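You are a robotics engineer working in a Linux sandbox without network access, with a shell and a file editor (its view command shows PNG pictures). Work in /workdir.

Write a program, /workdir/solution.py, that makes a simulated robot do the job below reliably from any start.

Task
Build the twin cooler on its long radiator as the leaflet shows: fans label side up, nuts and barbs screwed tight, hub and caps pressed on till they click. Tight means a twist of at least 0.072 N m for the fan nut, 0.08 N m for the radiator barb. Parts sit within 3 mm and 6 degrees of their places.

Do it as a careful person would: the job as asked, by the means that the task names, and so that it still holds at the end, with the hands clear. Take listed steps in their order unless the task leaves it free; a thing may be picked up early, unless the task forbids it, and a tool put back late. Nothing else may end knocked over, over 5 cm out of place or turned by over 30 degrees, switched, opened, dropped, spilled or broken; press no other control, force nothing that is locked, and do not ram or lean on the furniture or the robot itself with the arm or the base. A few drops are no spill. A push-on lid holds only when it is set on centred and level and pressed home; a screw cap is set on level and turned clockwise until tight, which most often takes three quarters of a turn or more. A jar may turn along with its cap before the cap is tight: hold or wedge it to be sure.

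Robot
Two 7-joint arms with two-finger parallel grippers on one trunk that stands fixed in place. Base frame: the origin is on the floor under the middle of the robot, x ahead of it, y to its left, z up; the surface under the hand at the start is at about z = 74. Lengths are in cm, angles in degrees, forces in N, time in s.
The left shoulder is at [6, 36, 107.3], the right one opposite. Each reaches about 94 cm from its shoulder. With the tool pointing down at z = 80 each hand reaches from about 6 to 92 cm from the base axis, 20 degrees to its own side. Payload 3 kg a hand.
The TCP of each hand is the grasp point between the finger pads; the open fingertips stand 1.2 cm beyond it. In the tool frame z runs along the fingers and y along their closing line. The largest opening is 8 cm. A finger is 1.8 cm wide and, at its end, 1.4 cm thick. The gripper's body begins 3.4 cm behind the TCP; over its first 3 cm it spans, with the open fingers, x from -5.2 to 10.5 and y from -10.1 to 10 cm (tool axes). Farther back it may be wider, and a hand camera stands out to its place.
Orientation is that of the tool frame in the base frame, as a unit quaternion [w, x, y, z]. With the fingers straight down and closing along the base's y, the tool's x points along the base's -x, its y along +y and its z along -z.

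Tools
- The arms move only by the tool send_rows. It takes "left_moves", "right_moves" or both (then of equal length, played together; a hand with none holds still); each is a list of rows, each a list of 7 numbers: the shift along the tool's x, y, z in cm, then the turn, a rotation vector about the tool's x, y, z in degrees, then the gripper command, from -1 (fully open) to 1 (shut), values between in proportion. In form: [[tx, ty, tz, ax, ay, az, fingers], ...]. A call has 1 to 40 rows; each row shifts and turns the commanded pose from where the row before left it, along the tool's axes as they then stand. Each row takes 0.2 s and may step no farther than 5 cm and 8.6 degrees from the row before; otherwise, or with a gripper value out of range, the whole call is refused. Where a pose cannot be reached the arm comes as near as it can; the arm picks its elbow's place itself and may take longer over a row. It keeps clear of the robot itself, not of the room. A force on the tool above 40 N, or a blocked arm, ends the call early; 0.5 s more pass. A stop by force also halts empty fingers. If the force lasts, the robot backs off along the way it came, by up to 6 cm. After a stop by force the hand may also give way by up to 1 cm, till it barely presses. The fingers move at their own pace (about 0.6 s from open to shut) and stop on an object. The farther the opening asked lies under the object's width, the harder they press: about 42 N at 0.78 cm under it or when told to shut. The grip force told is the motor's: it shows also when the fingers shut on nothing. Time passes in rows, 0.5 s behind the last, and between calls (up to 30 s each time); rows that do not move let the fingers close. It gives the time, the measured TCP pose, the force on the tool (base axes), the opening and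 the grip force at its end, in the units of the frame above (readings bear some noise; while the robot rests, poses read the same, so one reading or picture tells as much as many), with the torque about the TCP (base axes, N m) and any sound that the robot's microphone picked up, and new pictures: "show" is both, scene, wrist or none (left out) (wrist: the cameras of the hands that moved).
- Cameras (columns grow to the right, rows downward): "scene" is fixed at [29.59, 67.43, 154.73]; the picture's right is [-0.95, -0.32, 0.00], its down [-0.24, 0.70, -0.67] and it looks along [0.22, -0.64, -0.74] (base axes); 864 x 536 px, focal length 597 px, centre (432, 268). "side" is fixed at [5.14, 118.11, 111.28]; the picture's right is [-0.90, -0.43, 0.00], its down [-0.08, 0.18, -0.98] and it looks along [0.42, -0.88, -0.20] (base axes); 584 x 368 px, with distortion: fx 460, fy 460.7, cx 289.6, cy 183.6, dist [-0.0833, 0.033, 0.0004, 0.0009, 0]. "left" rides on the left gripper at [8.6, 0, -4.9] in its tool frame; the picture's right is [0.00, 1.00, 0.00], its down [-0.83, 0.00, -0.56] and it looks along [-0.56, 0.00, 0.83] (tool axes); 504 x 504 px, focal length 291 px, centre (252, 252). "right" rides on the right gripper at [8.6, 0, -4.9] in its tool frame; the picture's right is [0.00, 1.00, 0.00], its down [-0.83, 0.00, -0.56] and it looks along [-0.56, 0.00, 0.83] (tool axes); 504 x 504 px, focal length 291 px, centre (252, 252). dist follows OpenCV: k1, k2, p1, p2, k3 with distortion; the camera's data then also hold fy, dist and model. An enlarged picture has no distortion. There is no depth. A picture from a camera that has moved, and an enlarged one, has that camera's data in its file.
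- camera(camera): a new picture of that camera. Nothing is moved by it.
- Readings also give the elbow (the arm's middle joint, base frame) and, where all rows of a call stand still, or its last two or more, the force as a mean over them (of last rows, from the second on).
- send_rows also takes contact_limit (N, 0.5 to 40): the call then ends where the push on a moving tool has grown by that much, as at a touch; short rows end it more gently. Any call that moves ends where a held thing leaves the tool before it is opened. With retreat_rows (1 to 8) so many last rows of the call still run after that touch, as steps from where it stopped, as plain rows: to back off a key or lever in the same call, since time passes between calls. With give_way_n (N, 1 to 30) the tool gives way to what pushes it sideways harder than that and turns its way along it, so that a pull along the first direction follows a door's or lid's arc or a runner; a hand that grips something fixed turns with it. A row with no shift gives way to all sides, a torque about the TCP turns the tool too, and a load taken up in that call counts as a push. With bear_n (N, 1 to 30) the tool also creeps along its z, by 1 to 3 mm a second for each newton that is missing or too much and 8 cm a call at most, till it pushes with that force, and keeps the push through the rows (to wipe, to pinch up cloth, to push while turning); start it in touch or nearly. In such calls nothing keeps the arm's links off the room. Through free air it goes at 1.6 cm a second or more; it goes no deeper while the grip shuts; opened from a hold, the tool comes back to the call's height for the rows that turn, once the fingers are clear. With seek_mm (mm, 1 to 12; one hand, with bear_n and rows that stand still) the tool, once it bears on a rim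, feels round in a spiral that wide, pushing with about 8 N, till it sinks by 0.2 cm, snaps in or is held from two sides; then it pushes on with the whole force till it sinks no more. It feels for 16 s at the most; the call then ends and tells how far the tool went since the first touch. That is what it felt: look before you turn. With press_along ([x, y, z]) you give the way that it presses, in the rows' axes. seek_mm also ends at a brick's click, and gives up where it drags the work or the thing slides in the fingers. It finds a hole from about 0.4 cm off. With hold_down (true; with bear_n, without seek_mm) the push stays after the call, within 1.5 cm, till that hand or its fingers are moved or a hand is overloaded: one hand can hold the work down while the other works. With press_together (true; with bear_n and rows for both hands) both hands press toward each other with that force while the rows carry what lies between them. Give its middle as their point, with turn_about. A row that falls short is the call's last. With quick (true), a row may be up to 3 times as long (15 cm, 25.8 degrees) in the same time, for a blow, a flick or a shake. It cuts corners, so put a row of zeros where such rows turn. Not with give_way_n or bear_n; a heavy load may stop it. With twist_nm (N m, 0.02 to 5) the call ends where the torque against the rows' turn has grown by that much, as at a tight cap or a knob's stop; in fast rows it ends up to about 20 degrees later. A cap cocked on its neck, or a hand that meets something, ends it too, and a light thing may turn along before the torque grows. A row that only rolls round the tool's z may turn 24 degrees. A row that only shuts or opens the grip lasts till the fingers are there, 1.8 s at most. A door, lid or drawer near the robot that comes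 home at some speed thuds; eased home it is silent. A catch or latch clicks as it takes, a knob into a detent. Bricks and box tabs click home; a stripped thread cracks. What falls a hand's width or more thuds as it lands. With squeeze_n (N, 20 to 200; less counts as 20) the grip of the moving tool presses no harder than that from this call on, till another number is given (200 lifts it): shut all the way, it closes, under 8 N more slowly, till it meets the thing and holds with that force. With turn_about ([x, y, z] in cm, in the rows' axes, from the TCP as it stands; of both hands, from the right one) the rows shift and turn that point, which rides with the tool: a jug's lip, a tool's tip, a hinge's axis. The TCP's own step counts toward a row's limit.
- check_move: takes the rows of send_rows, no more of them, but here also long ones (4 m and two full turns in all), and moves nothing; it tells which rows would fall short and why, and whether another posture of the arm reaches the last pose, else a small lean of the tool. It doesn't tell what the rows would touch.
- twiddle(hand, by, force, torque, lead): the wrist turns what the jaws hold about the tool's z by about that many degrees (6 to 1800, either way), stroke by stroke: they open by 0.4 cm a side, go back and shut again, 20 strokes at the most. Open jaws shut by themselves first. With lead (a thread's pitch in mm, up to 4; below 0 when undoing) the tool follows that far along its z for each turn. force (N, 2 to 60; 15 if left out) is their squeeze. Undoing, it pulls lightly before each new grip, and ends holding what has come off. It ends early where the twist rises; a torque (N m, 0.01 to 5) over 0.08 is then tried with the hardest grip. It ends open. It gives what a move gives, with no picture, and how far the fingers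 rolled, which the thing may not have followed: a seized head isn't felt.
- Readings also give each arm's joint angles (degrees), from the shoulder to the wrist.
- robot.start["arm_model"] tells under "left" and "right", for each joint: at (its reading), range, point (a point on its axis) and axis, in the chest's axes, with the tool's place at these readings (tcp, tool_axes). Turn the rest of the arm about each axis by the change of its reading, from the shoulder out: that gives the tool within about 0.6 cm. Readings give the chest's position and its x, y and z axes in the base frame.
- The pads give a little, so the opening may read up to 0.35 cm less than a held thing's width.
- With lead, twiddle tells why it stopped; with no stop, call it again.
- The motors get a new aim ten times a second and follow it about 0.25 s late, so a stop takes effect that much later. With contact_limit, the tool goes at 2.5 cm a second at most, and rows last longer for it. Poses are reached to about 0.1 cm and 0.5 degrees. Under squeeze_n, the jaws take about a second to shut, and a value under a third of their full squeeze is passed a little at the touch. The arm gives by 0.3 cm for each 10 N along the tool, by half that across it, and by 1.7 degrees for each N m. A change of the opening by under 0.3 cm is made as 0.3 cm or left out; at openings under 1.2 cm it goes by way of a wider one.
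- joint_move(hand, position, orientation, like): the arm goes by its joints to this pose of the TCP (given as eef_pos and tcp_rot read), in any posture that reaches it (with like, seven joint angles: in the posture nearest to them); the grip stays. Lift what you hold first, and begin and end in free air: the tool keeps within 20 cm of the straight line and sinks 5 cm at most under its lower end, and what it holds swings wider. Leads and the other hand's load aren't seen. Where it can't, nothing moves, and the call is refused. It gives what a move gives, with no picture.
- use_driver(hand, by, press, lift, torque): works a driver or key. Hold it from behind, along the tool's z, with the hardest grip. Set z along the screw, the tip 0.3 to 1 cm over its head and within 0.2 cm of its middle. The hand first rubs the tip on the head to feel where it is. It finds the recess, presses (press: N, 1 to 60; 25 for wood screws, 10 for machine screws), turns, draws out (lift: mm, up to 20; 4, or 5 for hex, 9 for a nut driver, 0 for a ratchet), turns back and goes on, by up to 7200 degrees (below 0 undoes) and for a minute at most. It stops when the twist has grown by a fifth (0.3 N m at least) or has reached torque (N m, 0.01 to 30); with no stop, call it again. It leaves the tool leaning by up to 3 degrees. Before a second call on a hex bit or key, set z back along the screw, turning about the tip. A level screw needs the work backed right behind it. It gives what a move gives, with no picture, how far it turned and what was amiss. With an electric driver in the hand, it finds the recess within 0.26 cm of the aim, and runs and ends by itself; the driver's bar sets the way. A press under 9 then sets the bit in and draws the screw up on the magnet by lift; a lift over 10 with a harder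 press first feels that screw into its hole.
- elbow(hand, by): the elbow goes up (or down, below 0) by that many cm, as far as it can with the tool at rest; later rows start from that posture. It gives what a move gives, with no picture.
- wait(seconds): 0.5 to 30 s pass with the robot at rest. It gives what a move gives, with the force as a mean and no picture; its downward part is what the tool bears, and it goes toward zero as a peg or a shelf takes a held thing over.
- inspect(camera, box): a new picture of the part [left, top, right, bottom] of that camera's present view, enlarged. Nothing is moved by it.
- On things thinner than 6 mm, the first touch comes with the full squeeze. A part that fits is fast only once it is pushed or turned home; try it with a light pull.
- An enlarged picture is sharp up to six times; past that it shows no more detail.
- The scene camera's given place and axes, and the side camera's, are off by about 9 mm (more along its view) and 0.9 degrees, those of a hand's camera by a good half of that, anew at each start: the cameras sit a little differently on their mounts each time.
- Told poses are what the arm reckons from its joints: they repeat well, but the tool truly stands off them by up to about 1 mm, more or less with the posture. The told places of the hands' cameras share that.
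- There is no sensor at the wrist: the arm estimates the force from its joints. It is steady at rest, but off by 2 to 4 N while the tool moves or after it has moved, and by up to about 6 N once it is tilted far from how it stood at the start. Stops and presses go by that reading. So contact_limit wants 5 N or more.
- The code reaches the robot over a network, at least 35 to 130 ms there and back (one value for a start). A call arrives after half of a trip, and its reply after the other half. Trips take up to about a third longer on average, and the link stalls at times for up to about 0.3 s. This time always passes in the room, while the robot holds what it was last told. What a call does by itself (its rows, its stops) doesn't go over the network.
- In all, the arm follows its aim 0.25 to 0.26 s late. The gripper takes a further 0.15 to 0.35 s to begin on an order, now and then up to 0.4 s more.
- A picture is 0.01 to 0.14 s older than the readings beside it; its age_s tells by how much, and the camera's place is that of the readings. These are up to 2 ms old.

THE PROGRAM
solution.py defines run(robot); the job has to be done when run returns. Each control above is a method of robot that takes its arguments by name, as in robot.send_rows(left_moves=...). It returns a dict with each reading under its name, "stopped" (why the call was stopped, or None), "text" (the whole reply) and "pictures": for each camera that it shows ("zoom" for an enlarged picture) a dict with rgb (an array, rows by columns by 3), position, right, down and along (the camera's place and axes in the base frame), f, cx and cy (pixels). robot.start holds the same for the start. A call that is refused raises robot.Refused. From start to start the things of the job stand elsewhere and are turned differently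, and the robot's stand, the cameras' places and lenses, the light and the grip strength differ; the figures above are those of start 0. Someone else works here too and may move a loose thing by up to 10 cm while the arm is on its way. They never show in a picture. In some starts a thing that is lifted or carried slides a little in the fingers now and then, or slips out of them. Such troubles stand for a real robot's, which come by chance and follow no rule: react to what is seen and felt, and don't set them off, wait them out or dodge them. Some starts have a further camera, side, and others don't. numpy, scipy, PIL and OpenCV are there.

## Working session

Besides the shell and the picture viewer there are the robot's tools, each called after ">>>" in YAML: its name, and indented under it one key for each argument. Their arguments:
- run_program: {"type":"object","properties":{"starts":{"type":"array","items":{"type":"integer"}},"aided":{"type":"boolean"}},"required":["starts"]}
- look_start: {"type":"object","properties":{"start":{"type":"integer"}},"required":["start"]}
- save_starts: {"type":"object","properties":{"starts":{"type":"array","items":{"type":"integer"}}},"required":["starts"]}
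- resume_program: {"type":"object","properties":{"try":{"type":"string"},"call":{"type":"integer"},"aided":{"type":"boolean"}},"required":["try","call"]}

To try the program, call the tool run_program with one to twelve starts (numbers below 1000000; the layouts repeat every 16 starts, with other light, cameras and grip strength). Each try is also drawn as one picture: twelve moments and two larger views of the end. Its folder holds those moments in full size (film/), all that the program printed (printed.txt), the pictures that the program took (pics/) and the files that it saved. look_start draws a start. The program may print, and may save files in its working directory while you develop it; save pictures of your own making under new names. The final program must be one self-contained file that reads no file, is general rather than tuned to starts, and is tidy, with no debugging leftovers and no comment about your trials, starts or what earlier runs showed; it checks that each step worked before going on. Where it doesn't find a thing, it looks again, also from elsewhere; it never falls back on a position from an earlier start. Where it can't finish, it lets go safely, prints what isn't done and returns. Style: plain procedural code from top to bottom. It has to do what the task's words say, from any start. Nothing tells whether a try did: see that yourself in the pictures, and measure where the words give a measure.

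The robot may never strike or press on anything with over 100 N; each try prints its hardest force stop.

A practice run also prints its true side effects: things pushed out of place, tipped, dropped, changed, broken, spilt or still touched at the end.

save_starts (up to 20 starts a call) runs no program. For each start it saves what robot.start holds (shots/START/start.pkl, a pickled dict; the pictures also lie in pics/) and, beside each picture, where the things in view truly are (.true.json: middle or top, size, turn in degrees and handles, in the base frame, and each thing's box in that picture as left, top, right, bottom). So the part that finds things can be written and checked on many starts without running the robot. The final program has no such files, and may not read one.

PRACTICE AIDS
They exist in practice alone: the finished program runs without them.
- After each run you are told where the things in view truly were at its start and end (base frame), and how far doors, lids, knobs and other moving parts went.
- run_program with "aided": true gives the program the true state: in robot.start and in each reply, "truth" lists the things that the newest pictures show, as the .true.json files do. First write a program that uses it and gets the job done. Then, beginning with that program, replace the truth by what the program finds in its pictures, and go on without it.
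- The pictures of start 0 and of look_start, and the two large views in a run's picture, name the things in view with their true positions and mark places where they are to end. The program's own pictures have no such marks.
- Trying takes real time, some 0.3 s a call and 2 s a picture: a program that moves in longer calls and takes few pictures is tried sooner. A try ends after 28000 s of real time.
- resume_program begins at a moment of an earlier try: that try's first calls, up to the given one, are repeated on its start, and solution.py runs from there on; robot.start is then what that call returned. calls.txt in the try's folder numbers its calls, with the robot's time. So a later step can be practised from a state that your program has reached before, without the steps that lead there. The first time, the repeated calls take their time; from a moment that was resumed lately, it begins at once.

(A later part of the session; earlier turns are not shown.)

```bash
cd /workdir; cat src/a_head.py src/b_robot.py src/d_parts.py
```

```text
"""Builds the twin cooler: barbs, hub, shrouds, fans, guards, nuts and caps, in the leaflet's order.

Lengths are in cm and angles in degrees. A pose is a 4 x 4 matrix. A stance is the tool's
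(x, y, z, yaw, tilt, roll): yaw about the vertical, tilt about the closing line (camera side up if positive).
"""
from itertools import islice, product
from types import SimpleNamespace as Record

import cv2
import numpy as np
from scipy.spatial import ConvexHull
from scipy.spatial.transform import Rotation

HANDS = ("left", "right")
TABLE = 74.0
UP = np.array([0.0, 0.0, 1.0])

job = Record()


class Setback(Exception):
    """A step did not work out."""


# ---------------------------------------------------------------- poses

def pose(point=(0, 0, 0), turn=(0, 0, 0)):
    result = np.eye(4)
    result[:3, :3] = Rotation.from_rotvec(np.radians(turn)).as_matrix()
    result[:3, 3] = point
    return result


def flat(x, y, z, yaw=0.0):
    return pose((x, y, z), (0, 0, yaw))


def inverse(frame):
    return np.linalg.inv(frame)


def carry(frame, points):
    return np.asarray(points, float) @ frame[:3, :3].T + frame[:3, 3]


def turn_of(frame):
    return np.degrees(Rotation.from_matrix(frame[:3, :3]).as_rotvec())


def length(vectors):
    return np.linalg.norm(vectors, axis=-1)


def unit(vectors):
    return vectors / np.maximum(length(vectors), 1e-9)[..., None]


def wrap(angle, period=360.0):
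    return (angle + period / 2) % period - period / 2


def bearing(vector):
    return np.degrees(np.arctan2(vector[1], vector[0]))


def heading(angle):
    return np.array([np.cos(np.radians(angle)), np.sin(np.radians(angle)), 0.0])


def lean(frame):
    """The angle between a frame's z axis and the vertical."""
    return np.degrees(np.arccos(np.clip(frame[2, 2], -1, 1)))


def tool_pose(stance):
    """The pose of a stance, or the poses of an array of them."""
    stance = np.asarray(stance, float)
    result = np.tile(np.eye(4), (*stance.shape[:-1], 1, 1))
    result[..., :3, :3] = Rotation.from_euler("ZXY", stance[..., [3, 5, 4]] + [0, 0, 180], degrees=True).as_matrix()
    result[..., :3, 3] = stance[..., :3]
    return result


def stance_of(frame, near_yaw):
    yaw = near_yaw + wrap(bearing(frame[:3, 1]) - 90 - near_yaw)
    return np.array([*frame[:3, 3], yaw, *np.degrees([np.arctan2(frame[2, 0], -frame[2, 2]), np.arcsin(frame[2, 1])])])


def raised(stance, height):
    return np.asarray(stance, float) + [0, 0, height, 0, 0, 0]


# ---------------------------------------------------------------- arms and cameras

DRAWN_MOUNT = pose((8.58, 0, -4.84), (0, -34.21, 0)) @ pose(turn=(0, 0, 90))


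def call(control, **arguments):
    reply = getattr(job.robot, control)(**arguments)
    if "left_eef_pos" in reply:
        job.reading = reply
    return reply


def tool_now(hand):
    w, x, y, z = job.reading[hand + "_tcp_rot"]
    return pose(job.reading[hand + "_eef_pos"], Rotation.from_quat([x, y, z, w]).as_rotvec(degrees=True))


def other_hand(hand):
    return HANDS[hand == HANDS[0]]


def joints_now(hand):
    return np.array(job.reading[hand + "_joint angles"])


def opening(hand):
    return min(job.reading[hand + "_width"], 8.0)


def wound_yaw(hand, angles):
    """Roughly the tool's yaw at some joint angles, whole turns included."""
    return (-1 if hand == "left" else 1) * (angles[0] + angles[2] - angles[6])


def resync(hand):
    """Takes the measured pose as the commanded one."""
    arm = job.arms[hand]
    arm.command = tool_now(hand)
    arm.stance = stance_of(arm.command, wound_yaw(hand, joints_now(hand)))


def between(start, end, step=4.7, turn=8.0):
    """Evenly spaced stances from start (left out) to end."""
    change = np.asarray(end, float) - start
    count = max(1, int(np.ceil(max(length(change[:3]) / step, length(change[3:]) / turn))))
    return [start + change * (i + 1) / count for i in range(count)]


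def rows_through(frame, stances, fingers):
    rows = []
    for stance in stances:
        goal = tool_pose(stance)
        change = inverse(frame) @ goal
        rows.append([round(float(v), 4) for v in (*change[:3, 3], *turn_of(change), fingers)])
        frame = goal
    return rows


def move(hand, *stances, step=4.7, width=None, **options):
    """Goes through the stances in straight lines. Returns the last reply."""
    arm = job.arms[hand]
    if width is not None:
        arm.fingers = 1 - min(width, 8) / 4
    way = []
    for stance in stances:
        last = way[-1] if way else arm.stance
        way += between(last, stance, step) if length(stance - last) > 1e-6 else []
    way = way or [arm.stance]
    while way:
        part, way = way[:40], way[40:]
        reply = call("send_rows", **{hand + "_moves": rows_through(arm.command, part, arm.fingers)}, **options)
        arm.stance, arm.command = part[-1], tool_pose(part[-1])
        if not arrive(hand, reply):
            break
    return reply


def arrive(hand, reply):
    """Notes in a reply, as "arrived", whether the hand got where it was sent."""
    miss = inverse(job.arms[hand].command) @ tool_now(hand)
    reply["arrived"] = not reply["stopped"] and length(miss[:3, 3]) < 1.2 and length(turn_of(miss)) < 4
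    if not reply["arrived"]:
        if "as much as was asked" not in (reply["stopped"] or ""): trace("NOT ARRIVED", hand, six(miss), reply[hand + "_ft_force"], extra(reply))
        resync(hand)
    return reply["arrived"]


def set_fingers(hand, width, **options):
    return move(hand, job.arms[hand].stance, width=width, **options)


def view_from(hand, picture):
    """A picture with the tool's pose, which is taken from the camera's told place as that bears less noise."""
    arm, axes = job.arms[hand], np.column_stack([picture["right"], picture["down"], picture["along"]])
    told = pose(picture["position"], Rotation.from_matrix(axes).as_rotvec(degrees=True)) @ inverse(DRAWN_MOUNT)
    offset = inverse(told) @ tool_now(hand)
    arm.offsets[tuple(job.reading[hand + "_eef_pos"])] = offset[:3, 3]
    return Record(hand=hand, rgb=picture["rgb"], f=picture["f"], tool=told @ pose(np.mean(list(arm.offsets.values()), 0)),
                  centre=np.array([picture["cx"], picture["cy"]]) - 0.5, opening=opening(hand), held=arm.held)


def camera_of(view):
    return view.tool @ job.arms[view.hand].mount


def project(view, points):
    """The pixels of points given in the base frame, and their depths."""
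    local = carry(inverse(camera_of(view)), points)
    depth = np.maximum(local[..., 2], 0.1)
    return local[..., :2] / depth[..., None] * view.f + view.centre, depth


def ray(view, pixel):
    return camera_of(view)[:3, :3] @ [*((pixel - view.centre) / view.f), 1]


def on_level(view, pixel, height):
    eye, direction = camera_of(view)[:3, 3], ray(view, pixel)
    return eye + direction * (height - eye[2]) / direction[2]


def look(hand):
    return view_from(hand, call("camera", camera=hand)["pictures"][hand])


def zoom(hand, points, margin=0.5):
    """An enlarged picture of the points and a margin round them."""
    wide = job.arms[hand].lens
    wide.tool = tool_now(hand)
    pixels, depths = project(wide, points)
    size = wide.rgb.shape[0]
    low, high = np.clip(pixels.min(0), 0, size), np.clip(pixels.max(0), 0, size)
    half = int(np.clip(max(high - low) / 2 + margin * wide.f / depths.min(), size / 12, size / 2))
    u, v = np.clip((low + high) / 2, half, size - half).astype(int).tolist()
    box = [u - half, v - half, u + half, v + half]
    return view_from(hand, call("inspect", camera=hand, box=box)["pictures"]["zoom"])


def aimed(hand, point, distance, yaw, tilt):
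    """The stance from which the hand's camera looks straight at a point."""
    spot = carry(tool_pose((0, 0, 0, yaw, tilt, 0)) @ job.arms[hand].mount, (0, 0, distance))
    return np.array([*(point - spot), yaw, tilt, 0])


def wake(robot):
    job.robot, job.reading, job.arms = robot, robot.start, {}
    job.chest = np.array(robot.start["chest position"])
    job.radiator, job.corner, job.parts, job.misses, job.snags, job.stale = None, None, [], [], [], True
    job.fixtures = [([UNSEEN], np.eye(4))]
    for hand in HANDS:
        model = Record(**{name: np.array(value) for name, value in robot.start["arm_model"][hand].items()})
        job.arms[hand] = Record(stance=np.zeros(6), fingers=-1.0, mount=DRAWN_MOUNT, mount_score=0.0, offsets={},
                                model=model, held=None, parked=False)
        job.arms[hand].lens = view_from(hand, robot.start["pictures"][hand])
        resync(hand)


# ---------------------------------------------------------------- the parts, each with its origin under its middle

HOLES = [(x, y) for x in (-5.25, 5.25) for y in (-5.25, 5.25)]
OUTER_STUDS = [(x, y) for x in (-11.25, 11.25) for y in (-5.25, 5.25)]
INNER_STUDS = [(x, y) for x in (-0.75, 0.75) for y in (-5.25, 5.25)]
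PORTS = [(14.4, y) for y in (-2.6, 2.6)]
PINS = [(-13.5, y) for y in (-2.7, 2.7)]
STUD_TOP, PORT_TOP, PIN_TOP = 7.33, 3.67, 3.8
DIAGONALS = (45, 135, 225, 315)
FAN_RINGS = ((5.685, 2.5, 1), (1.995, 2.45, -1), (1.487, 2.545, 1), (1.117, 2.545, -1), (0.92, 2.545, 1))


def radiator_shape(body=1, tubes=False):
    solids = [block(xs, (-6, 6), (0.04, 3), 0.39, sign=body) for xs in ((12.2, 15.8), (-14.6, -12.2))]
    solids += [block((-12.2, 12.2), ys, (0, 2.98), 0.05, sign=body) for ys in ((4.7, 6), (-6, -4.7))]
    solids += [block((-12.2, 12.2), (-5, 5), (0.3, 2.6), sign=None)]
    for paint, at in enumerate(OUTER_STUDS + INNER_STUDS, 1):
        solids += [barrel([(0.175, 3), (0.175, 6.5)], at, 16, paint=paint),
                   barrel([(0.2, 6.5), (0.2, 7.23), (0.1, STUD_TOP)], at, 16, paint=paint)]
    solids += [barrel([(1.03, 3), (1.03, PORT_TOP)], at, paint=9) for at in PORTS]
    solids += [barrel([(0.175, 3), (0.175, 3.65), (0.09, PIN_TOP)], at, 16, paint=10) for at in PINS]
    sides = [(0.09 + 0.94 * tube + 0.104 * side, side) for tube in range(-4, 5) for side in (-1, 1) if tubes]
    return shape(solids, [line_mark((-11.8, y, 2.81), (11.8, y, 2.81), (0, side, 0), -1) for y, side in sides])


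def plate(height):
    return solid(np.vstack([hoop(0.73, z, np.sign(at) * 5.215) for at in HOLES for z in (0, height)]))


def spoke(angle, inner, outer, z, aside=0.0, sign=0):
    across = heading(angle + 90) * (1 if aside >= 0 else -1)
    return line_mark(*[heading(angle) * radius + across * abs(aside) + UP * z for radius in (inner, outer)], across, sign)


def shroud_shape():
    return shape([plate(1.0)], [ring_mark(0.25, 1.0, at, 1) for at in HOLES] + [ring_mark(5.7, 1.0)])


def fan_shape():
    return shape([plate(2.5)], [ring_mark(0.21, 2.5, at, 1) for at in HOLES]
                 + [ring_mark(radius, z, sign=sign) for radius, z, sign in FAN_RINGS]
                 + [spoke(angle, 2.3, 5.3, 2.49, aside, -1) for angle in DIAGONALS for aside in (-0.2, 0.2)])


def guard_shape():
    marks = [side for radius in (2.2, 3.055, 3.91, 4.765, 5.615) for side in wire(ring_mark(radius, 0.4), 0.082)]
    marks += [side for angle in DIAGONALS for side in wire(spoke(angle, 1.5, 6.7, 0.21), 0.07)]
    return shape([barrel([(1.39, 0.2), (1.39, 1.35), (1.25, 1.5)], sign=1)]
                 + [barrel([(0.57, 0), (0.57, 0.15)], at, paint=1) for at in HOLES],
                 marks + [ring_mark(0.26, 0.15, at) for at in HOLES])


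def barb_shape():
    return shape([barrel([(0.65, 0), (0.65, 0.45)], paint=1),
                  barrel([(0.95, 0.45), (1.0, 0.5), (1.0, 1.48), (0.95, 1.53)], paint=2),
                  barrel([(0.6, 1.53), (0.6, 1.95)], paint=3),
                  barrel([(0.675, 1.95), (0.6, 2.35)], paint=3),
                  barrel([(0.675, 2.35), (0.56, 2.85)], paint=3)], [ring_mark(0.45, 2.85, sign=1)])


def hub_shape():
    return shape([block((-0.79, 0.79), (-2.19, 2.19), (0, 1.98), 0.1, sign=-1)]
                 + [barrel([(0.59, 0), (0.59, 0.38)], (0, y), sign=-1) for y in (-2.7, 2.7)], tone="yellow")


def nut_shape():
    return shape([barrel([(0.59, 0), (0.59, 0.5)], sign=1),
                  barrel([(0.85, 0.5), (0.9, 0.55), (0.9, 1.55), (0.85, 1.6)], sign=1)], [ring_mark(0.27, 1.6)])


def cap_shape():
    return shape([barrel([(0.555, 0), (0.595, 0.04), (0.595, 1.3), (0.39, 1.5)], sign=-1)], tone="red")


def part_kind(name, form, seats, height, radius, period, more=(), cover=None, **measures):
    """radius: half its width, as it lies on its side. period: the turn after which it looks the same, 0 if round.

    more: pieces that take up room but hide nothing. cover: the pieces that it is made of, if not its shape's.
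    span: its width where it is gripped, and waist: the height of that place. foot: how far above its base the
    finger tips stay when it is fitted, and heel: when it is stood up. face: the height of its holes' upper rims.
    entry: how high over its seat it may bear once it has found it. least: the score from which a fit is a sighting."""
    bulk = [*(cover or form.solids), *more]
    hull = solid(np.vstack([piece.points for piece in [*form.solids, *more]]))
    return Record(name=name, form=form, seats=[flat(*at) for at in seats], count=len(seats), height=height, radius=radius,
                  period=period, bulk=bulk, hull=hull.points, skin=skin(hull, 1.2), cover=cover or form.solids, **measures)


def shroud_walls():
    """The shroud's ring as twelve convex pieces."""
    walls = []
    for first in range(0, 360, 30):
        rays = np.array([heading(first + turn) for turn in (0, 15, 30)])
        rim = np.vstack([5.65 * rays[::2], 6.0 * rays / np.abs(rays).max(1, keepdims=True)])
        walls.append(solid(np.vstack([rim, rim + UP])))
    return walls


RADIATOR = part_kind("radiator", radiator_shape(), [], 3.0, 6.0, 360)
TUBED_RADIATOR, FITTINGS = radiator_shape(tubes=True), radiator_shape(body=None)
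BARB = part_kind("barb", barb_shape(), [(*at, 3.22) for at in PORTS], 2.85, 1.0, 0,
                 span=2.0, waist=1.0, foot=0.55, heel=0.35, entry=0.58, least=0.25, pitch=0.13, turns=3.0)
HUB = part_kind("hub", hub_shape(), [(-13.5, 0, 3.0)], 2.0, 0.8, 180,
                span=1.6, waist=1.2, foot=0.5, heel=0.78, entry=0.5, least=0.4)
SHROUD = part_kind("shroud", shroud_shape(), [(x, 0, 3.0) for x in (-6, 6)], 1.0, 6.0, 90, cover=shroud_walls(),
                   span=0.25, foot=0.15, face=1.0, entry=0.3, least=0.4)
FAN = part_kind("fan", fan_shape(), [(x, 0, 4.0) for x in (-6, 6)], 2.5, 6.0, 90,
                span=4.0, foot=1.5, face=2.5, entry=0.3, least=0.4)
GUARD = part_kind("guard", guard_shape(), [(x, 0, 6.5) for x in (-6, 6)], 1.5, 6.0, 90, [barrel([(5.7, 0.3), (5.7, 0.49)])],
                  span=2.8, foot=0.62, face=0.15, entry=0.3, least=0.3)
NUT = part_kind("nut", nut_shape(), [(*at, 6.65) for at in OUTER_STUDS], 1.6, 0.9, 0,
                span=1.8, waist=1.05, foot=0.6, heel=0.3, entry=0.58, least=0.4, pitch=0.07, turns=6.0)
CAP = part_kind("cap", cap_shape(), [(*at, 6.65) for at in INNER_STUDS], 1.5, 0.6, 0,
                span=1.2, waist=0.7, foot=0.58, heel=0.25, entry=0.5, least=0.4)

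# How each kind shows from high up: its look, the height of that, and the rings round its middle that have it or lack it.
SIGNS = {"fan": ("blue", 1.8, [(2.2, 5.4, 1.5), (6.2, 7, -1)]), "shroud": ("grey", 1.0, [(4.4, 5.2, -1), (5.7, 6.05, 1)]),
         "guard": ("dark", 1.3, [(0, 1.3, 1), (1.8, 3, -1)]), "hub": ("yellow", 1.2, [(0, 1.1, 1), (3.4, 4, -1)]),
         "cap": ("red", 0.7, [(0, 0.6, 1), (1.4, 1.8, -0.5)]), "nut": ("dark", 1.0, [(0, 0.8, 1), (1.5, 2, -1)]),
         "barb": ("glitter", 1.2, [(0, 1.1, 1.5), (2.2, 2.8, -1)])}

SLOPE = pose(turn=(0, -58, 0))


def leaflet_shape():
    """The leaning board with its ruled lines, and the foot behind it."""
    lines = [((1.6, y, 0), (27.9, y, 0), (0, 1, 0)) for y in (-20.3, 0, 20.3)]
    lines += [((10.3, y, 0), (27.9, y, 0), (0, 1, 0)) for y in (-10.15, 10.15)]
    lines += [((x, -20.3, 0), (x, 20.3, 0), (1, 0, 0)) for x in (1.6, 10.3, 19.1, 27.9)]
    board = carry(SLOPE, corners((0.3, 31.2), (-21, 21), (0,)))
    return shape([solid(np.vstack([board, board * [1, 1, 0]]), sign=None)],
                 [side for line in lines for side in wire(line_mark(*carry(SLOPE, line)), 0.15)])


def strip_shape(cups):
    return shape([block((-14.5, 14.5), (-1.8, 1.8), (0, 0.4), sign=-1)]
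                 + [barrel([(0.18, 0.4), (0.18, 0.95)], (x, 0), 8, sign=None) for x in (-9.3, -5.1, -0.9, 3.3)]
                 + [barrel([(1.1, 0.4), (1.1, 1.15)], (x, 0), 16, sign=None) for x in cups], tone="yellow")


LEAFLET = leaflet_shape()
STRIPS = strip_shape(cups=()), strip_shape(cups=(8.0, 12.5))
WALL = block((-40, 90), (-20, -1.1), (0, 90))
UNSEEN = block((50, 120), (-90, 80), (TABLE, TABLE + 28))

PAD_EDGES = (((0.682, 0.1, 1.169), (0.692, 0.88, 1.18), (0, 0, 1)),
             ((0.867, 0.94, 0.85), (0.875, 0.936, -0.42), (0, 1, 0)),
             ((0.75, 0.798, -0.526), (-0.8, 0.796, -0.528), (0, 1, 0)),
             ((-0.896, 0.1, -0.468), (-0.908, 0.72, -0.479), (-1, 0, 0)))


def pads_shape(view):
    """The dark pads' edges in the tool's axes, from the camera's drawn place."""
    marks = []
    for mirror in np.array([(1, 1, 1), (1, -1, 1)]):
        for *ends, across in PAD_EDGES:
            ends = (np.array(ends) + [0, view.opening / 2, 0]) * mirror - DRAWN_MOUNT[:3, 3]
            marks.append(line_mark(*ends, across * mirror, 1))
    return shape([], marks)


def finger_pieces(width):
    """The pads and fingers in the tool frame."""
    pieces = []
    for side in (-1, 1):
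        def section(half, inner, outer, z):
            return corners((-half, half), (side * (width / 2 + inner), side * (width / 2 + outer)), (z,))
        pieces.append(solid(np.vstack([section(0.93, -0.03, 1.45, -0.53), section(0.93, -0.03, 1.45, 1.0),
                                       section(0.75, -0.03, 1.45, 1.22)]), sign=None))
        pieces.append(solid(np.vstack([section(0.95, 0.75, 1.6, -0.5), section(1.1, 1.6, 2.7, -2.3)]), sign=None))
        pieces.append(solid(np.vstack([section(1.1, 1.4, 2.7, -2.3), section(1.15, -0.1, 2.7, -4.0)]), sign=None))
    return pieces
```

```bash
cd /workdir; cat src/g_look.py
```

```text
# ---------------------------------------------------------------- measuring from near by

def calibrate(hand):
    """Finds how the hand's camera sits, from the finger pads in its pictures, and keeps the best result so far."""
    arm, views = job.arms[hand], []
    for width, spans in ((8, ((-5, -4), (4, 5))), (1.6, ((-1.6, 1.6),))):
        set_fingers(hand, width)
        views += [] if views else [look(hand)]
        views += [zoom(hand, carry(tool_now(hand), corners((-0.9, 0.9), ys, (-0.6, 1.2))), 1.2) for ys in spans]
    for view in views:
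        view.tool = np.eye(4)
    fits, arm.mount, at = [(arm.mount_score, arm.mount)], DRAWN_MOUNT, DRAWN_MOUNT[:3, 3]
    starts = [pose(at * share) for share in np.arange(0.66, 1.35, 0.02)]
    for _, frame in search(views[0], pads_shape(views[0]), starts, 2.2, grain=0.05, level=False)[:8]:
        for some, reach in ((views[:1], 0.2), (views, 0.15)):
            frame, score = refine(some, pads_shape, frame, [0.7] * 3 + [0.4] * 3, reach, prior=pose(at))
        fits.append((score, pose(at) @ inverse(frame) @ DRAWN_MOUNT))
    arm.mount_score, arm.mount = best_of(fits)
    trace("mount", hand, arm.mount_score, six(inverse(DRAWN_MOUNT) @ arm.mount), np.mean(list(arm.offsets.values()), 0))


def best_of(fits):
    return max(fits, key=lambda fit: fit[0], default=(0.0, None))


def fingers_in(view):
    return [(finger_pieces(view.opening), view.tool)]


def things_in(view, but=None):
    """All that may hide something in a view, other than a part, or the radiator with what is on it."""
    screens = fingers_in(view) + ([] if but is RADIATOR else [(RADIATOR.form.solids[:5], job.radiator)])
    for part in job.parts:
        frame = view.tool @ part.grip if part is view.held else place_of(part)
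        aside = part is but or (but is RADIATOR and part.seat is not None)
        if not aside and frame is not None and length(frame[:3, 3] - view.tool[:3, 3]) < 40:
            screens.append((part.kind.cover, frame))
    return screens


def resting(kind, point):
    """The ways in which a part can rest with its middle over a point."""
    upright = [flat(*point, yaw) for yaw in np.arange(0, kind.period or 1, 3 if kind.period == 90 else 10)]
    if kind.period == 90:
        return upright
    over = [frame @ pose((0, 0, kind.height), (0, 180, 0)) for frame in upright]
    return upright + over + [flat(*point + UP * kind.radius, yaw) @ pose(turn=(0, 90, 0)) @ pose((0, 0, -kind.height / 2))
                             for yaw in range(0, 360, 10)]


def middle_of(kind, frame):
    return carry(frame, (0, 0, kind.height / 2))


def cheapest(stances, costs):
    return stances[np.argmin(costs)] if np.isfinite(costs).any() else None


def viewpoint(hand, point, distance, slant=0, earlier=()):
    """A stance from which the camera has a free view of a point, and its cost.

    slant: the wished angle between the line of sight and the vertical. earlier: views to differ from."""
    floor, middle = ground(), middle_yaw(hand, point)
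    ways = np.array([(distance * far, middle + yaw, tilt) for far in (1, 1.3, 1.7) for yaw in range(-150, 151, 30)
                     for tilt in (48, 34, 20, 5, -10, -22)])
    stances = np.array([aimed(hand, point, *way) for way in ways])
    eyes = (tool_pose(stances) @ job.arms[hand].mount)[:, :3, 3]
    sight = point + np.linspace(2.5, ways[:, 0], 30)[..., None] * unit(eyes - point)
    costs = strain(hand, stances, 8, floor, 1.5) + 3 * (sight[..., 2] < floor.bare[cells(sight)]).any(0)
    costs += 2 * (ways[:, 0] / distance - 1) + np.abs(34 - ways[:, 2] - slant) / 25
    costs += np.abs(ways[:, 1] - job.arms[hand].stance[3]) / 300
    for view in earlier:
        costs += 4 * np.maximum(0, 1 - length(unit(eyes - point) - unit(camera_of(view)[:3, 3] - point)) / 0.5)
    return cheapest(stances, costs), costs.min()


def zoom_on(hand, part, margin=1.5):
    return zoom(hand, carry(place_of(part), part.kind.hull), margin)


def set_level(kind, frame):
    """The pose that a part takes as it settles on what is under it, with the turn and the drop that this takes."""
    axis, middle = frame[:3, 2], middle_of(kind, frame)
    goal = UP * np.sign(axis[2]) if abs(axis[2]) > 0.8 else unit(axis * [1, 1, 0])
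    level = pose(middle, Rotation.align_vectors(goal, axis)[0].as_rotvec(degrees=True)) @ pose(-middle) @ frame
    if kind is HUB and abs(axis[2]) <= 0.8:
        level = level @ flat(0, 0, 0, np.degrees(np.arctan(level[2, 1] / level[2, 0])))
    drop = carry(level, kind.hull)[:, 2].min() - (TABLE if kind.period == 90 else grounded(middle)[2])
    return pose(-UP * drop) @ level, length(turn_of(level @ inverse(frame))), drop


def fit_loose(views, part, frame, reach=0.15):
    """The score and pose of a loose part, taken as level unless it fits clearly better otherwise.

    A pose at which most of the part would be hidden scores less."""
    kind, screens = part.kind, lambda view: things_in(view, part)
    frame, score = refine(views, kind.form, frame, [0.3, 0.3, 0.3, 8, 8, 8], reach, screens)
    level, turn, drop = set_level(kind, frame)
    fits = [(0.8 * score, frame)]
    if turn < (4 if kind.period == 90 else 12) and abs(drop) < 0.3:
        fits.append(refine(views, kind.form, level, [0.3, 0.3, 0.02, 0.05, 0.05, 3], 0.12, screens)[::-1])
    score, frame = best_of(fits)
    shown, whole = (sum(len(outline(view, kind.form, frame, cover(view), 10).points) for view in views) for cover in (screens, fingers_in))
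    return score * min(1, 1.3 * shown / max(whole, 1)), frame


def bore_seen(views, frame):
    """Above 0 where the views show a cap's dark bore at its base and none at its top, below 0 if the other way round."""
    total = 0.0
    for view in views:
        for height, sign in ((0, 1), (CAP.height, -1)):
            if sign * frame[:3, 2] @ unit(frame[:3, 3] - camera_of(view)[:3, 3]) > 0.3:
                inner, outer = (sample(view.rgb[..., 0] + np.float32(1), project(view, carry(frame, hoop(radius, height)))[0])
                                for radius in (0.11, 0.35))
                total += sign * np.clip(0.8 - np.percentile(inner, 25) / np.median(outer), -0.2, 0.2)
    return total


def either_end(views, part, frame):
    """The score and pose of a small loose part that is near a pose, perhaps the other way round."""
    kind = part.kind
    over = frame @ pose((0, 0, kind.height), (0, 180, 0))
    shifts = (-0.8, -0.4, 0, 0.4, 0.8) if kind is BARB else (-0.4, 0, 0.4)
    same = best_of(fit_loose(views, part, guess) for guess in (frame, set_level(kind, frame)[0]))
    other = best_of(fit_loose(views, part, guess) for guess in [set_level(kind, over)[0]] + [over @ pose(UP * shift) for shift in shifts])
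    trace("ends", same[0], other[0], *[bore_seen(views, fit[1]) for fit in (same, other) if kind is CAP])
    return max(same, other, key=lambda fit: fit[0] + (0.5 * bore_seen(views, fit[1]) if kind is CAP else 0))


def by_chance(views, part, frame):
    """The score that a part's shape gets on the clutter round a pose."""
    middle = middle_of(part.kind, frame)
    beside = [pose(middle + 0.35 * heading(60 * way), UP * 15 * (-1) ** way) @ pose(-middle) @ frame for way in range(6)]
    return np.mean([agreement(views, part.kind.form, other, lambda view: things_in(view, part)) for other in beside])


def study(hand, part):
    """Measures a loose part from near by, a small or stray one also from the side. Returns the views."""
    kind, views = part.kind, []
    middle = middle_of(kind, part.frame)
    for distance, slant in [(21, 0), (21, 25)][:1 + part.astray] if kind.period == 90 else [(16, 10), (16, 52)]:
        stance, _ = viewpoint(hand, middle, distance, slant, views)
        if stance is None:
            raise Setback(f"the {kind.name} cannot be looked at")
        travel(hand, stance, 8)
        views.append(zoom_on(hand, part, 2.0))
    guesses = resting(kind, np.array([*middle[:2], TABLE]) if kind.period == 90 else grounded(middle)) + [part.frame]
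    guesses = [frame for view in views for _, frame in search(view, kind.form, guesses, 1.8, things_in(view, part), 0.05)[:4]]
    score, frame = best_of(fit_loose(views, part, frame, 0.25) for frame in guesses + [part.frame])
    if kind.period != 90:
        score, frame = either_end(views, part, frame)
    clutter = by_chance(views, part, frame)
    for view in views:
        trace("study", kind.name, score, clutter, frame[:3, 3], lean(frame), view=view, form=kind.form, frame=frame)
    if score < kind.least or (part.astray and kind.period != 90 and score < 1.7 * clutter):
        lose(part)
    part.frame, part.sure = frame, True
    return views


def lose(part):
    """Notes that a part is not where it was thought to be."""
    job.misses.append((part.kind, middle_of(part.kind, part.frame)))
    if not part.searches:
        part.last_seen = job.misses[-1][1]
    part.frame = None
    raise Setback(f"the {part.kind.name} is not where it was")


def views_over(point, distance, margin):
    """Takes an empty hand to three viewpoints over a point in turn, and yields the views so far at each."""
    free, views = [hand for hand in HANDS if job.arms[hand].held is None], []
    hand = min(free, key=lambda hand: viewpoint(hand, point, distance)[1] + job.arms[hand].parked)
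    for slant in (0, 25, 15):
        stance, _ = viewpoint(hand, point, distance, slant, views)
        if stance is not None:
            travel(hand, stance, 8)
            views.append(zoom(hand, [point], margin))
            blot(views[-1], finger_pieces(views[-1].opening), views[-1].tool)
            yield views


def edge_grain(view, blur):
    """Which way the edges run round each pixel: the cosine and sine of twice their normal's angle, times their firmness."""
    light = np.log(cv2.GaussianBlur(view.rgb.astype(np.float32).mean(2), (0, 0), view.f / 480) + 15)
    down, right = np.gradient(light * view.f / 290)
    size = np.hypot(down, right) + 1e-6
    layers = np.dstack([right ** 2 - down ** 2, 2 * right * down, size ** 2])
    layers = cv2.GaussianBlur(layers * (firmness(size / 2) * view.free / size ** 2)[..., None], (0, 0), blur * view.f / 34)
    return [np.pad(layers[..., layer] / (layers[..., 2] + 0.06), 1) for layer in (0, 1)]


def ring_scores(views, kind, guesses, blur):
    """How well the edges in some views run along a part's rings, at rows of x, y, z and its turns about x and y."""
    rings = {(length(mark.points[0, :2]), mark.points[0, 2]) for mark in kind.form.marks if np.ptp(length(mark.points[:, :2])) < 0.01}
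    points = np.vstack([hoop(radius, z, count=int(3 * radius + 3)) for radius, z in rings])
    turns = Rotation.from_rotvec(np.pad(guesses[:, 3:], ((0, 0), (0, 1))), degrees=True).as_matrix().transpose(0, 2, 1)
    scores = np.zeros(len(guesses))
    for view in views:
        cosine, sine = edge_grain(view, blur)
        for some in np.array_split(np.arange(len(guesses)), len(guesses) // 4000 + 1):
            here, onward = (project(view, spots @ turns[some] + guesses[some, None, :3])[0] + 1
                            for spots in (points, points + 0.02 * np.cross(points, UP)))
            u, v = unit(onward - here).transpose(2, 0, 1)
            scores[some] += (sample(cosine, here) * (v * v - u * u) - sample(sine, here) * 2 * u * v).mean(1)
    sunk = TABLE + 5.5 * np.sin(np.radians(length(guesses[:, 3:]))) - guesses[:, 2]
    return scores / len(views) - (length(guesses[:, 3:]) / 80) ** 4 - np.maximum(0, sunk - 0.5) / 5


def fallen_plates(views, part, point):
    """Scores and poses of a shroud, fan or guard that lies near a point, perhaps aslant or on top of something."""
    kind, dice, seeds, found = part.kind, np.random.default_rng(0), [], []
    guesses = dice.uniform((-13, -13, -1, -42, -42), (13, 13, 7.5, 42, 42), (80000, 5))
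    guesses[::3, 3:] *= 0.3
    guesses[:, 2] = np.maximum(guesses[:, 2], 5.5 * np.sin(np.radians(length(guesses[:, 3:]))))
    guesses[:, :3] += [*point[:2], TABLE]
    scores = ring_scores(views, kind, guesses, 0.7)
    for _ in range(20):
        seeds.append(guesses[scores.argmax()])
        scores[length((guesses - seeds[-1]) * [1, 1, 0.5, 0.05, 0.05]) < 2.5] = -np.inf
    for blur in (0.7, 0.6, 0.5, 0.4, 0.3, 0.25, 0.2):
        guesses = np.array(seeds)[:, None] + dice.normal(0, blur, (300, 5)) * dice.random((300, 1)) ** 0.3 * [1, 1, 1.5, 14, 14]
        scores = ring_scores(views, kind, guesses.reshape(-1, 5), blur).reshape(len(seeds), -1)
        seeds = guesses[np.arange(len(seeds)), scores.argmax(1)]
    tried = [place_of(other)[:3, 3] for other in job.parts if other.kind is kind and place_of(other) is not None]
    for score, seed in sorted(zip(scores.max(1), seeds), key=lambda pair: -pair[0]):
        if len(found) < 6 and all(length(seed[:3] - other) > 1 for other in tried):
            tried.append(seed[:3])
            turned = [pose(seed[:3], (*seed[3:], 0)) @ flat(0, 0, 0, yaw) for yaw in range(0, 90, 2)]
            rough = [frame for view in views for _, frame in search(view, kind.form, turned, 0.2, fingers_in(view), 0.1)[:1]]
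            fit, frame = best_of(fit_loose(views, part, frame, 0.3) for frame in rough)
            found += [(2 * fit * score, frame)] if rough else []
    return found


def fallen_pieces(views, part, point):
    """Scores and poses of a small part that lies near a point, on the table or on top of something."""
    span = np.arange(-13, 13, CELL)
    points = grounded(point + corners(span, span, (0,)).reshape(len(span), -1, 3))
    high = (points[..., 2] > TABLE + 0.45).astype(np.float32)
    for view in views:
        blot(view, LEAFLET.solids, job.fixtures[1][1])
    found = []
    for area in (1 - widened(high, 0.4), widened(high, 0.4)):
        for strength, spot in likely_spots(views, part.kind, points, area * on_table(points, 0.3), 7):
            rough = [frame for view in views
                     for _, frame in search(view, part.kind.form, resting(part.kind, spot), 1.2, fingers_in(view), 0.07)[:2]]
            score, frame = best_of(fit_loose(views, part, frame, 0.25) for frame in rough)
            if rough and length(carry(inverse(job.radiator), middle_of(part.kind, frame))[:2] - PORTS).min() > 0.8:
                found.append(((score - by_chance(views, part, frame)) * min(1.5, 0.8 + 1.5 * strength), frame))
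    return found


def search_near(part, point):
    """Looks round a point for a part that was dropped or moved. Tells whether it was found."""
    kind, point = part.kind, grounded(point)
    part.searches += 1
    others = [middle_of(kind, place_of(other)) for other in job.parts if other.kind is kind and place_of(other) is not None]
    *_, views = [], *views_over(point, *((34, 18) if kind.period == 90 else (28, 13)))
    found = (fallen_plates if kind.period == 90 else fallen_pieces)(views, part, point) if views else []
    found = [(score * doubt(kind, middle_of(kind, frame)), frame) for score, frame in found
             if all(length(middle_of(kind, frame) - other) > 0.8 for other in others)]
    score, frame = best_of(found)
    note_search(part, point, views, found)
    if score > 0.6 * kind.least:
        part.frame, part.sure, part.astray = frame, False, True
    return part.frame is not None


def agreement(views, form, frame, screens):
    return refine(views, form, frame, [0.02] * 3 + [0.1] * 3, 0.06, screens)[1]


def feel_grip(hand, play=0.03):
    """Measures how the held part sits in the fingers. play: how far it may have moved, other than by sliding down."""
    part = job.arms[hand].held
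    kind, before = part.kind, tool_now(hand) @ part.grip
    views = [look(hand) if kind.period == 90 else zoom(hand, carry(before, kind.hull), 1.0)]
    before, spread = views[0].tool @ part.grip, [play, play, 0.08] + [0.5 if kind.period == 90 else 1] * 3
    slides = [pose(way * far) for way in (-UP, views[0].tool[:3, 2])[:1 + (lean(views[0].tool) < 170)]
              for far in np.arange(0.15, 1.2, 0.15)]
    fits = [refine(views, kind.form, guess @ before, spread, 0.1, fingers_in)[::-1] for guess in [np.eye(4), *slides]]
    score, frame = best_of([(fits[0][0] + 0.03, fits[0][1]), *fits])
    if kind.period == 90:
        for point in carry(frame, [(*at, kind.face) for at in HOLES]):
            if (np.abs(project(views[0], point)[0] - views[0].centre) < views[0].centre + 10).all():
                views.append(zoom(hand, [point], 1.6))
        frame, score = refine(views, kind.form, frame, spread, 0.12, fingers_in)
    part.grip = inverse(views[0].tool) @ frame
    trace("grip", kind.name, score, six(inverse(views[0].tool) @ frame @ inverse(before) @ views[0].tool), lean(frame), view=views[0], form=kind.form, frame=frame)
    return score


def levelled(frame):
    return flat(*frame[:2, 3], TABLE, bearing(frame[:3, 0]))


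def assembly(base):
    """A shape of the radiator with all that is on it. With FITTINGS as the base, only the small parts show edges."""
    solids, marks = list(base.solids), list(base.marks)
    for number, part in enumerate(job.parts, 1):
        if part.seat is not None:
            kind, turn = part.kind, part.seat[:3, :3]
            shown = part.fast and kind is not SHROUD and not (base is FITTINGS and kind.period == 90)
            solids += [Record(points=carry(part.seat, piece.points), planes=piece.planes @ inverse(part.seat),
                              sign=piece.sign * (kind.form.tone == "light") if shown else None, paint=20 * number + piece.paint)
                       for piece in kind.cover]
            marks += [Record(points=carry(part.seat, mark.points), across=mark.across @ turn.T, sign=mark.sign, girth=mark.girth)
                      for mark in kind.form.marks if shown]
    return shape(solids, marks)


def measure_radiator(hand, seat, zooms=4):
    """Refits the radiator from where the hand stands, best round a seat. Tells whether it was there."""
    def screens(view):
        return things_in(view, RADIATOR)

    form, fine, wide = assembly(RADIATOR.form), assembly(FITTINGS), look(hand)
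    guesses = [levelled(job.radiator)]
    for least in (0.45, 0.37):
        fits = [refine([wide], form, guess, [0.2, 0.2, 0.03, 0.05, 0.05, 1], 0.35, screens) for guess in guesses]
        frame, _ = max(fits, key=lambda fit: fit[1] + agreement([wide], fine, fit[0], screens))
        seen, close = outline(wide, fine, frame, screens(wide), 2).points, []
        for at in sorted(OUTER_STUDS + INNER_STUDS + PORTS + PINS, key=lambda at: length(at - seat[:2, 3])):
            near = length(carry(inverse(frame), seen)[:, :2] - at) < 1.1
            if near.sum() > 2 and len(close) < zooms:
                close.append(zoom(hand, seen[near], 0.8))
        frame, whole = refine([wide, *close], assembly(TUBED_RADIATOR), frame, [0.2, 0.2, 0.03, 0.05, 0.05, 0.5], 0.2, screens, levelled(frame))
        frame, score = refine(close, fine, frame, [0.03, 0.03, 0.02, 0.02, 0.02, 0.1], 0.08, screens)
        trace("radiator", len(close) + 1, score, whole, six(inverse(job.radiator) @ frame), frame[2, 3], view=[*close, wide][0], form=fine, frame=frame, but=RADIATOR)
        if score > least and whole > 0.73 * least:
            job.radiator = frame
            return True
        turned = [guesses[0] @ flat(0, 0, 0, turn) for turn in range(-4, 5)]
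        guesses += [guess for _, guess in search(wide, form, turned, 2.5, screens(wide), 0.1)[:3]]
    return False


def find_radiator():
    """Finds the radiator from above with an empty hand, wherever it has been moved."""
    form, fits = assembly(RADIATOR.form), []
    for views in views_over(carry(job.radiator, (0, 0, 3)), 36, 36):
        guesses = [levelled(job.radiator) @ flat(0, 0, 0, turn) for turn in range(-45, 46, 3)]
        for _, rough in [(0, levelled(job.radiator))] + search(views[-1], form, guesses, 12, fingers_in(views[-1]), 0.45)[:5]:
            guesses = [rough @ flat(0, 0, 0, turn) for turn in (-4, -2, 0, 2, 4)]
            for _, frame in search(views[-1], form, guesses, 2.5, fingers_in(views[-1]), 0.2)[:1]:
                fits.append(refine(views, form, frame, [0.5, 0.5, 0.03, 0.05, 0.05, 2], 0.5, fingers_in)[::-1])
        score, frame = best_of(fits)
        trace("refind", np.array([fit[0] for fit in fits]), six(inverse(job.radiator) @ frame), view=views[-1], form=form, frame=frame)
        if score > 0.35:
            job.radiator = frame
            return


def part_on(kind, seat):
    return next((part for part in job.parts if part.kind is kind and part.seat is not None
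                 and length((part.seat - seat)[:3, 3]) < 0.1), None)


def misfit(kind, seat, frame):
    """How far a pose is beside a seat, how far above it, and by what angle it is turned from it."""
    miss = inverse(job.radiator @ seat) @ frame
    twist = wrap(bearing(miss[:3, 0]), kind.period) if kind.period else 0
    return length(miss[:2, 3]), miss[2, 3], np.hypot(lean(miss), twist)


def seat_under(hand, part):
    """The seat on which a part that was just studied stands, if any. A part that is fitted already is not taken for it."""
    kind, small, middle = part.kind, part.kind.period != 90, middle_of(part.kind, part.frame)
    if small and middle[2] > TABLE + 2.8 and not measure_radiator(hand, inverse(job.radiator) @ part.frame, 2):
        find_radiator()
    alike = [other for other in job.parts if other.seat is not None and (other.kind is kind or (small and other.kind.period != 90))]
    if any(length(middle_of(other.kind, place_of(other)) - middle) < 0.95 for other in alike):
        lose(part)
    for seat in kind.seats:
        beside, above, angle = misfit(kind, seat, part.frame)
        if beside < 0.3 and abs(above) < (0.75 if small else 0.25) and angle < (12 if small else 2.5):
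            return seat
    return None
```

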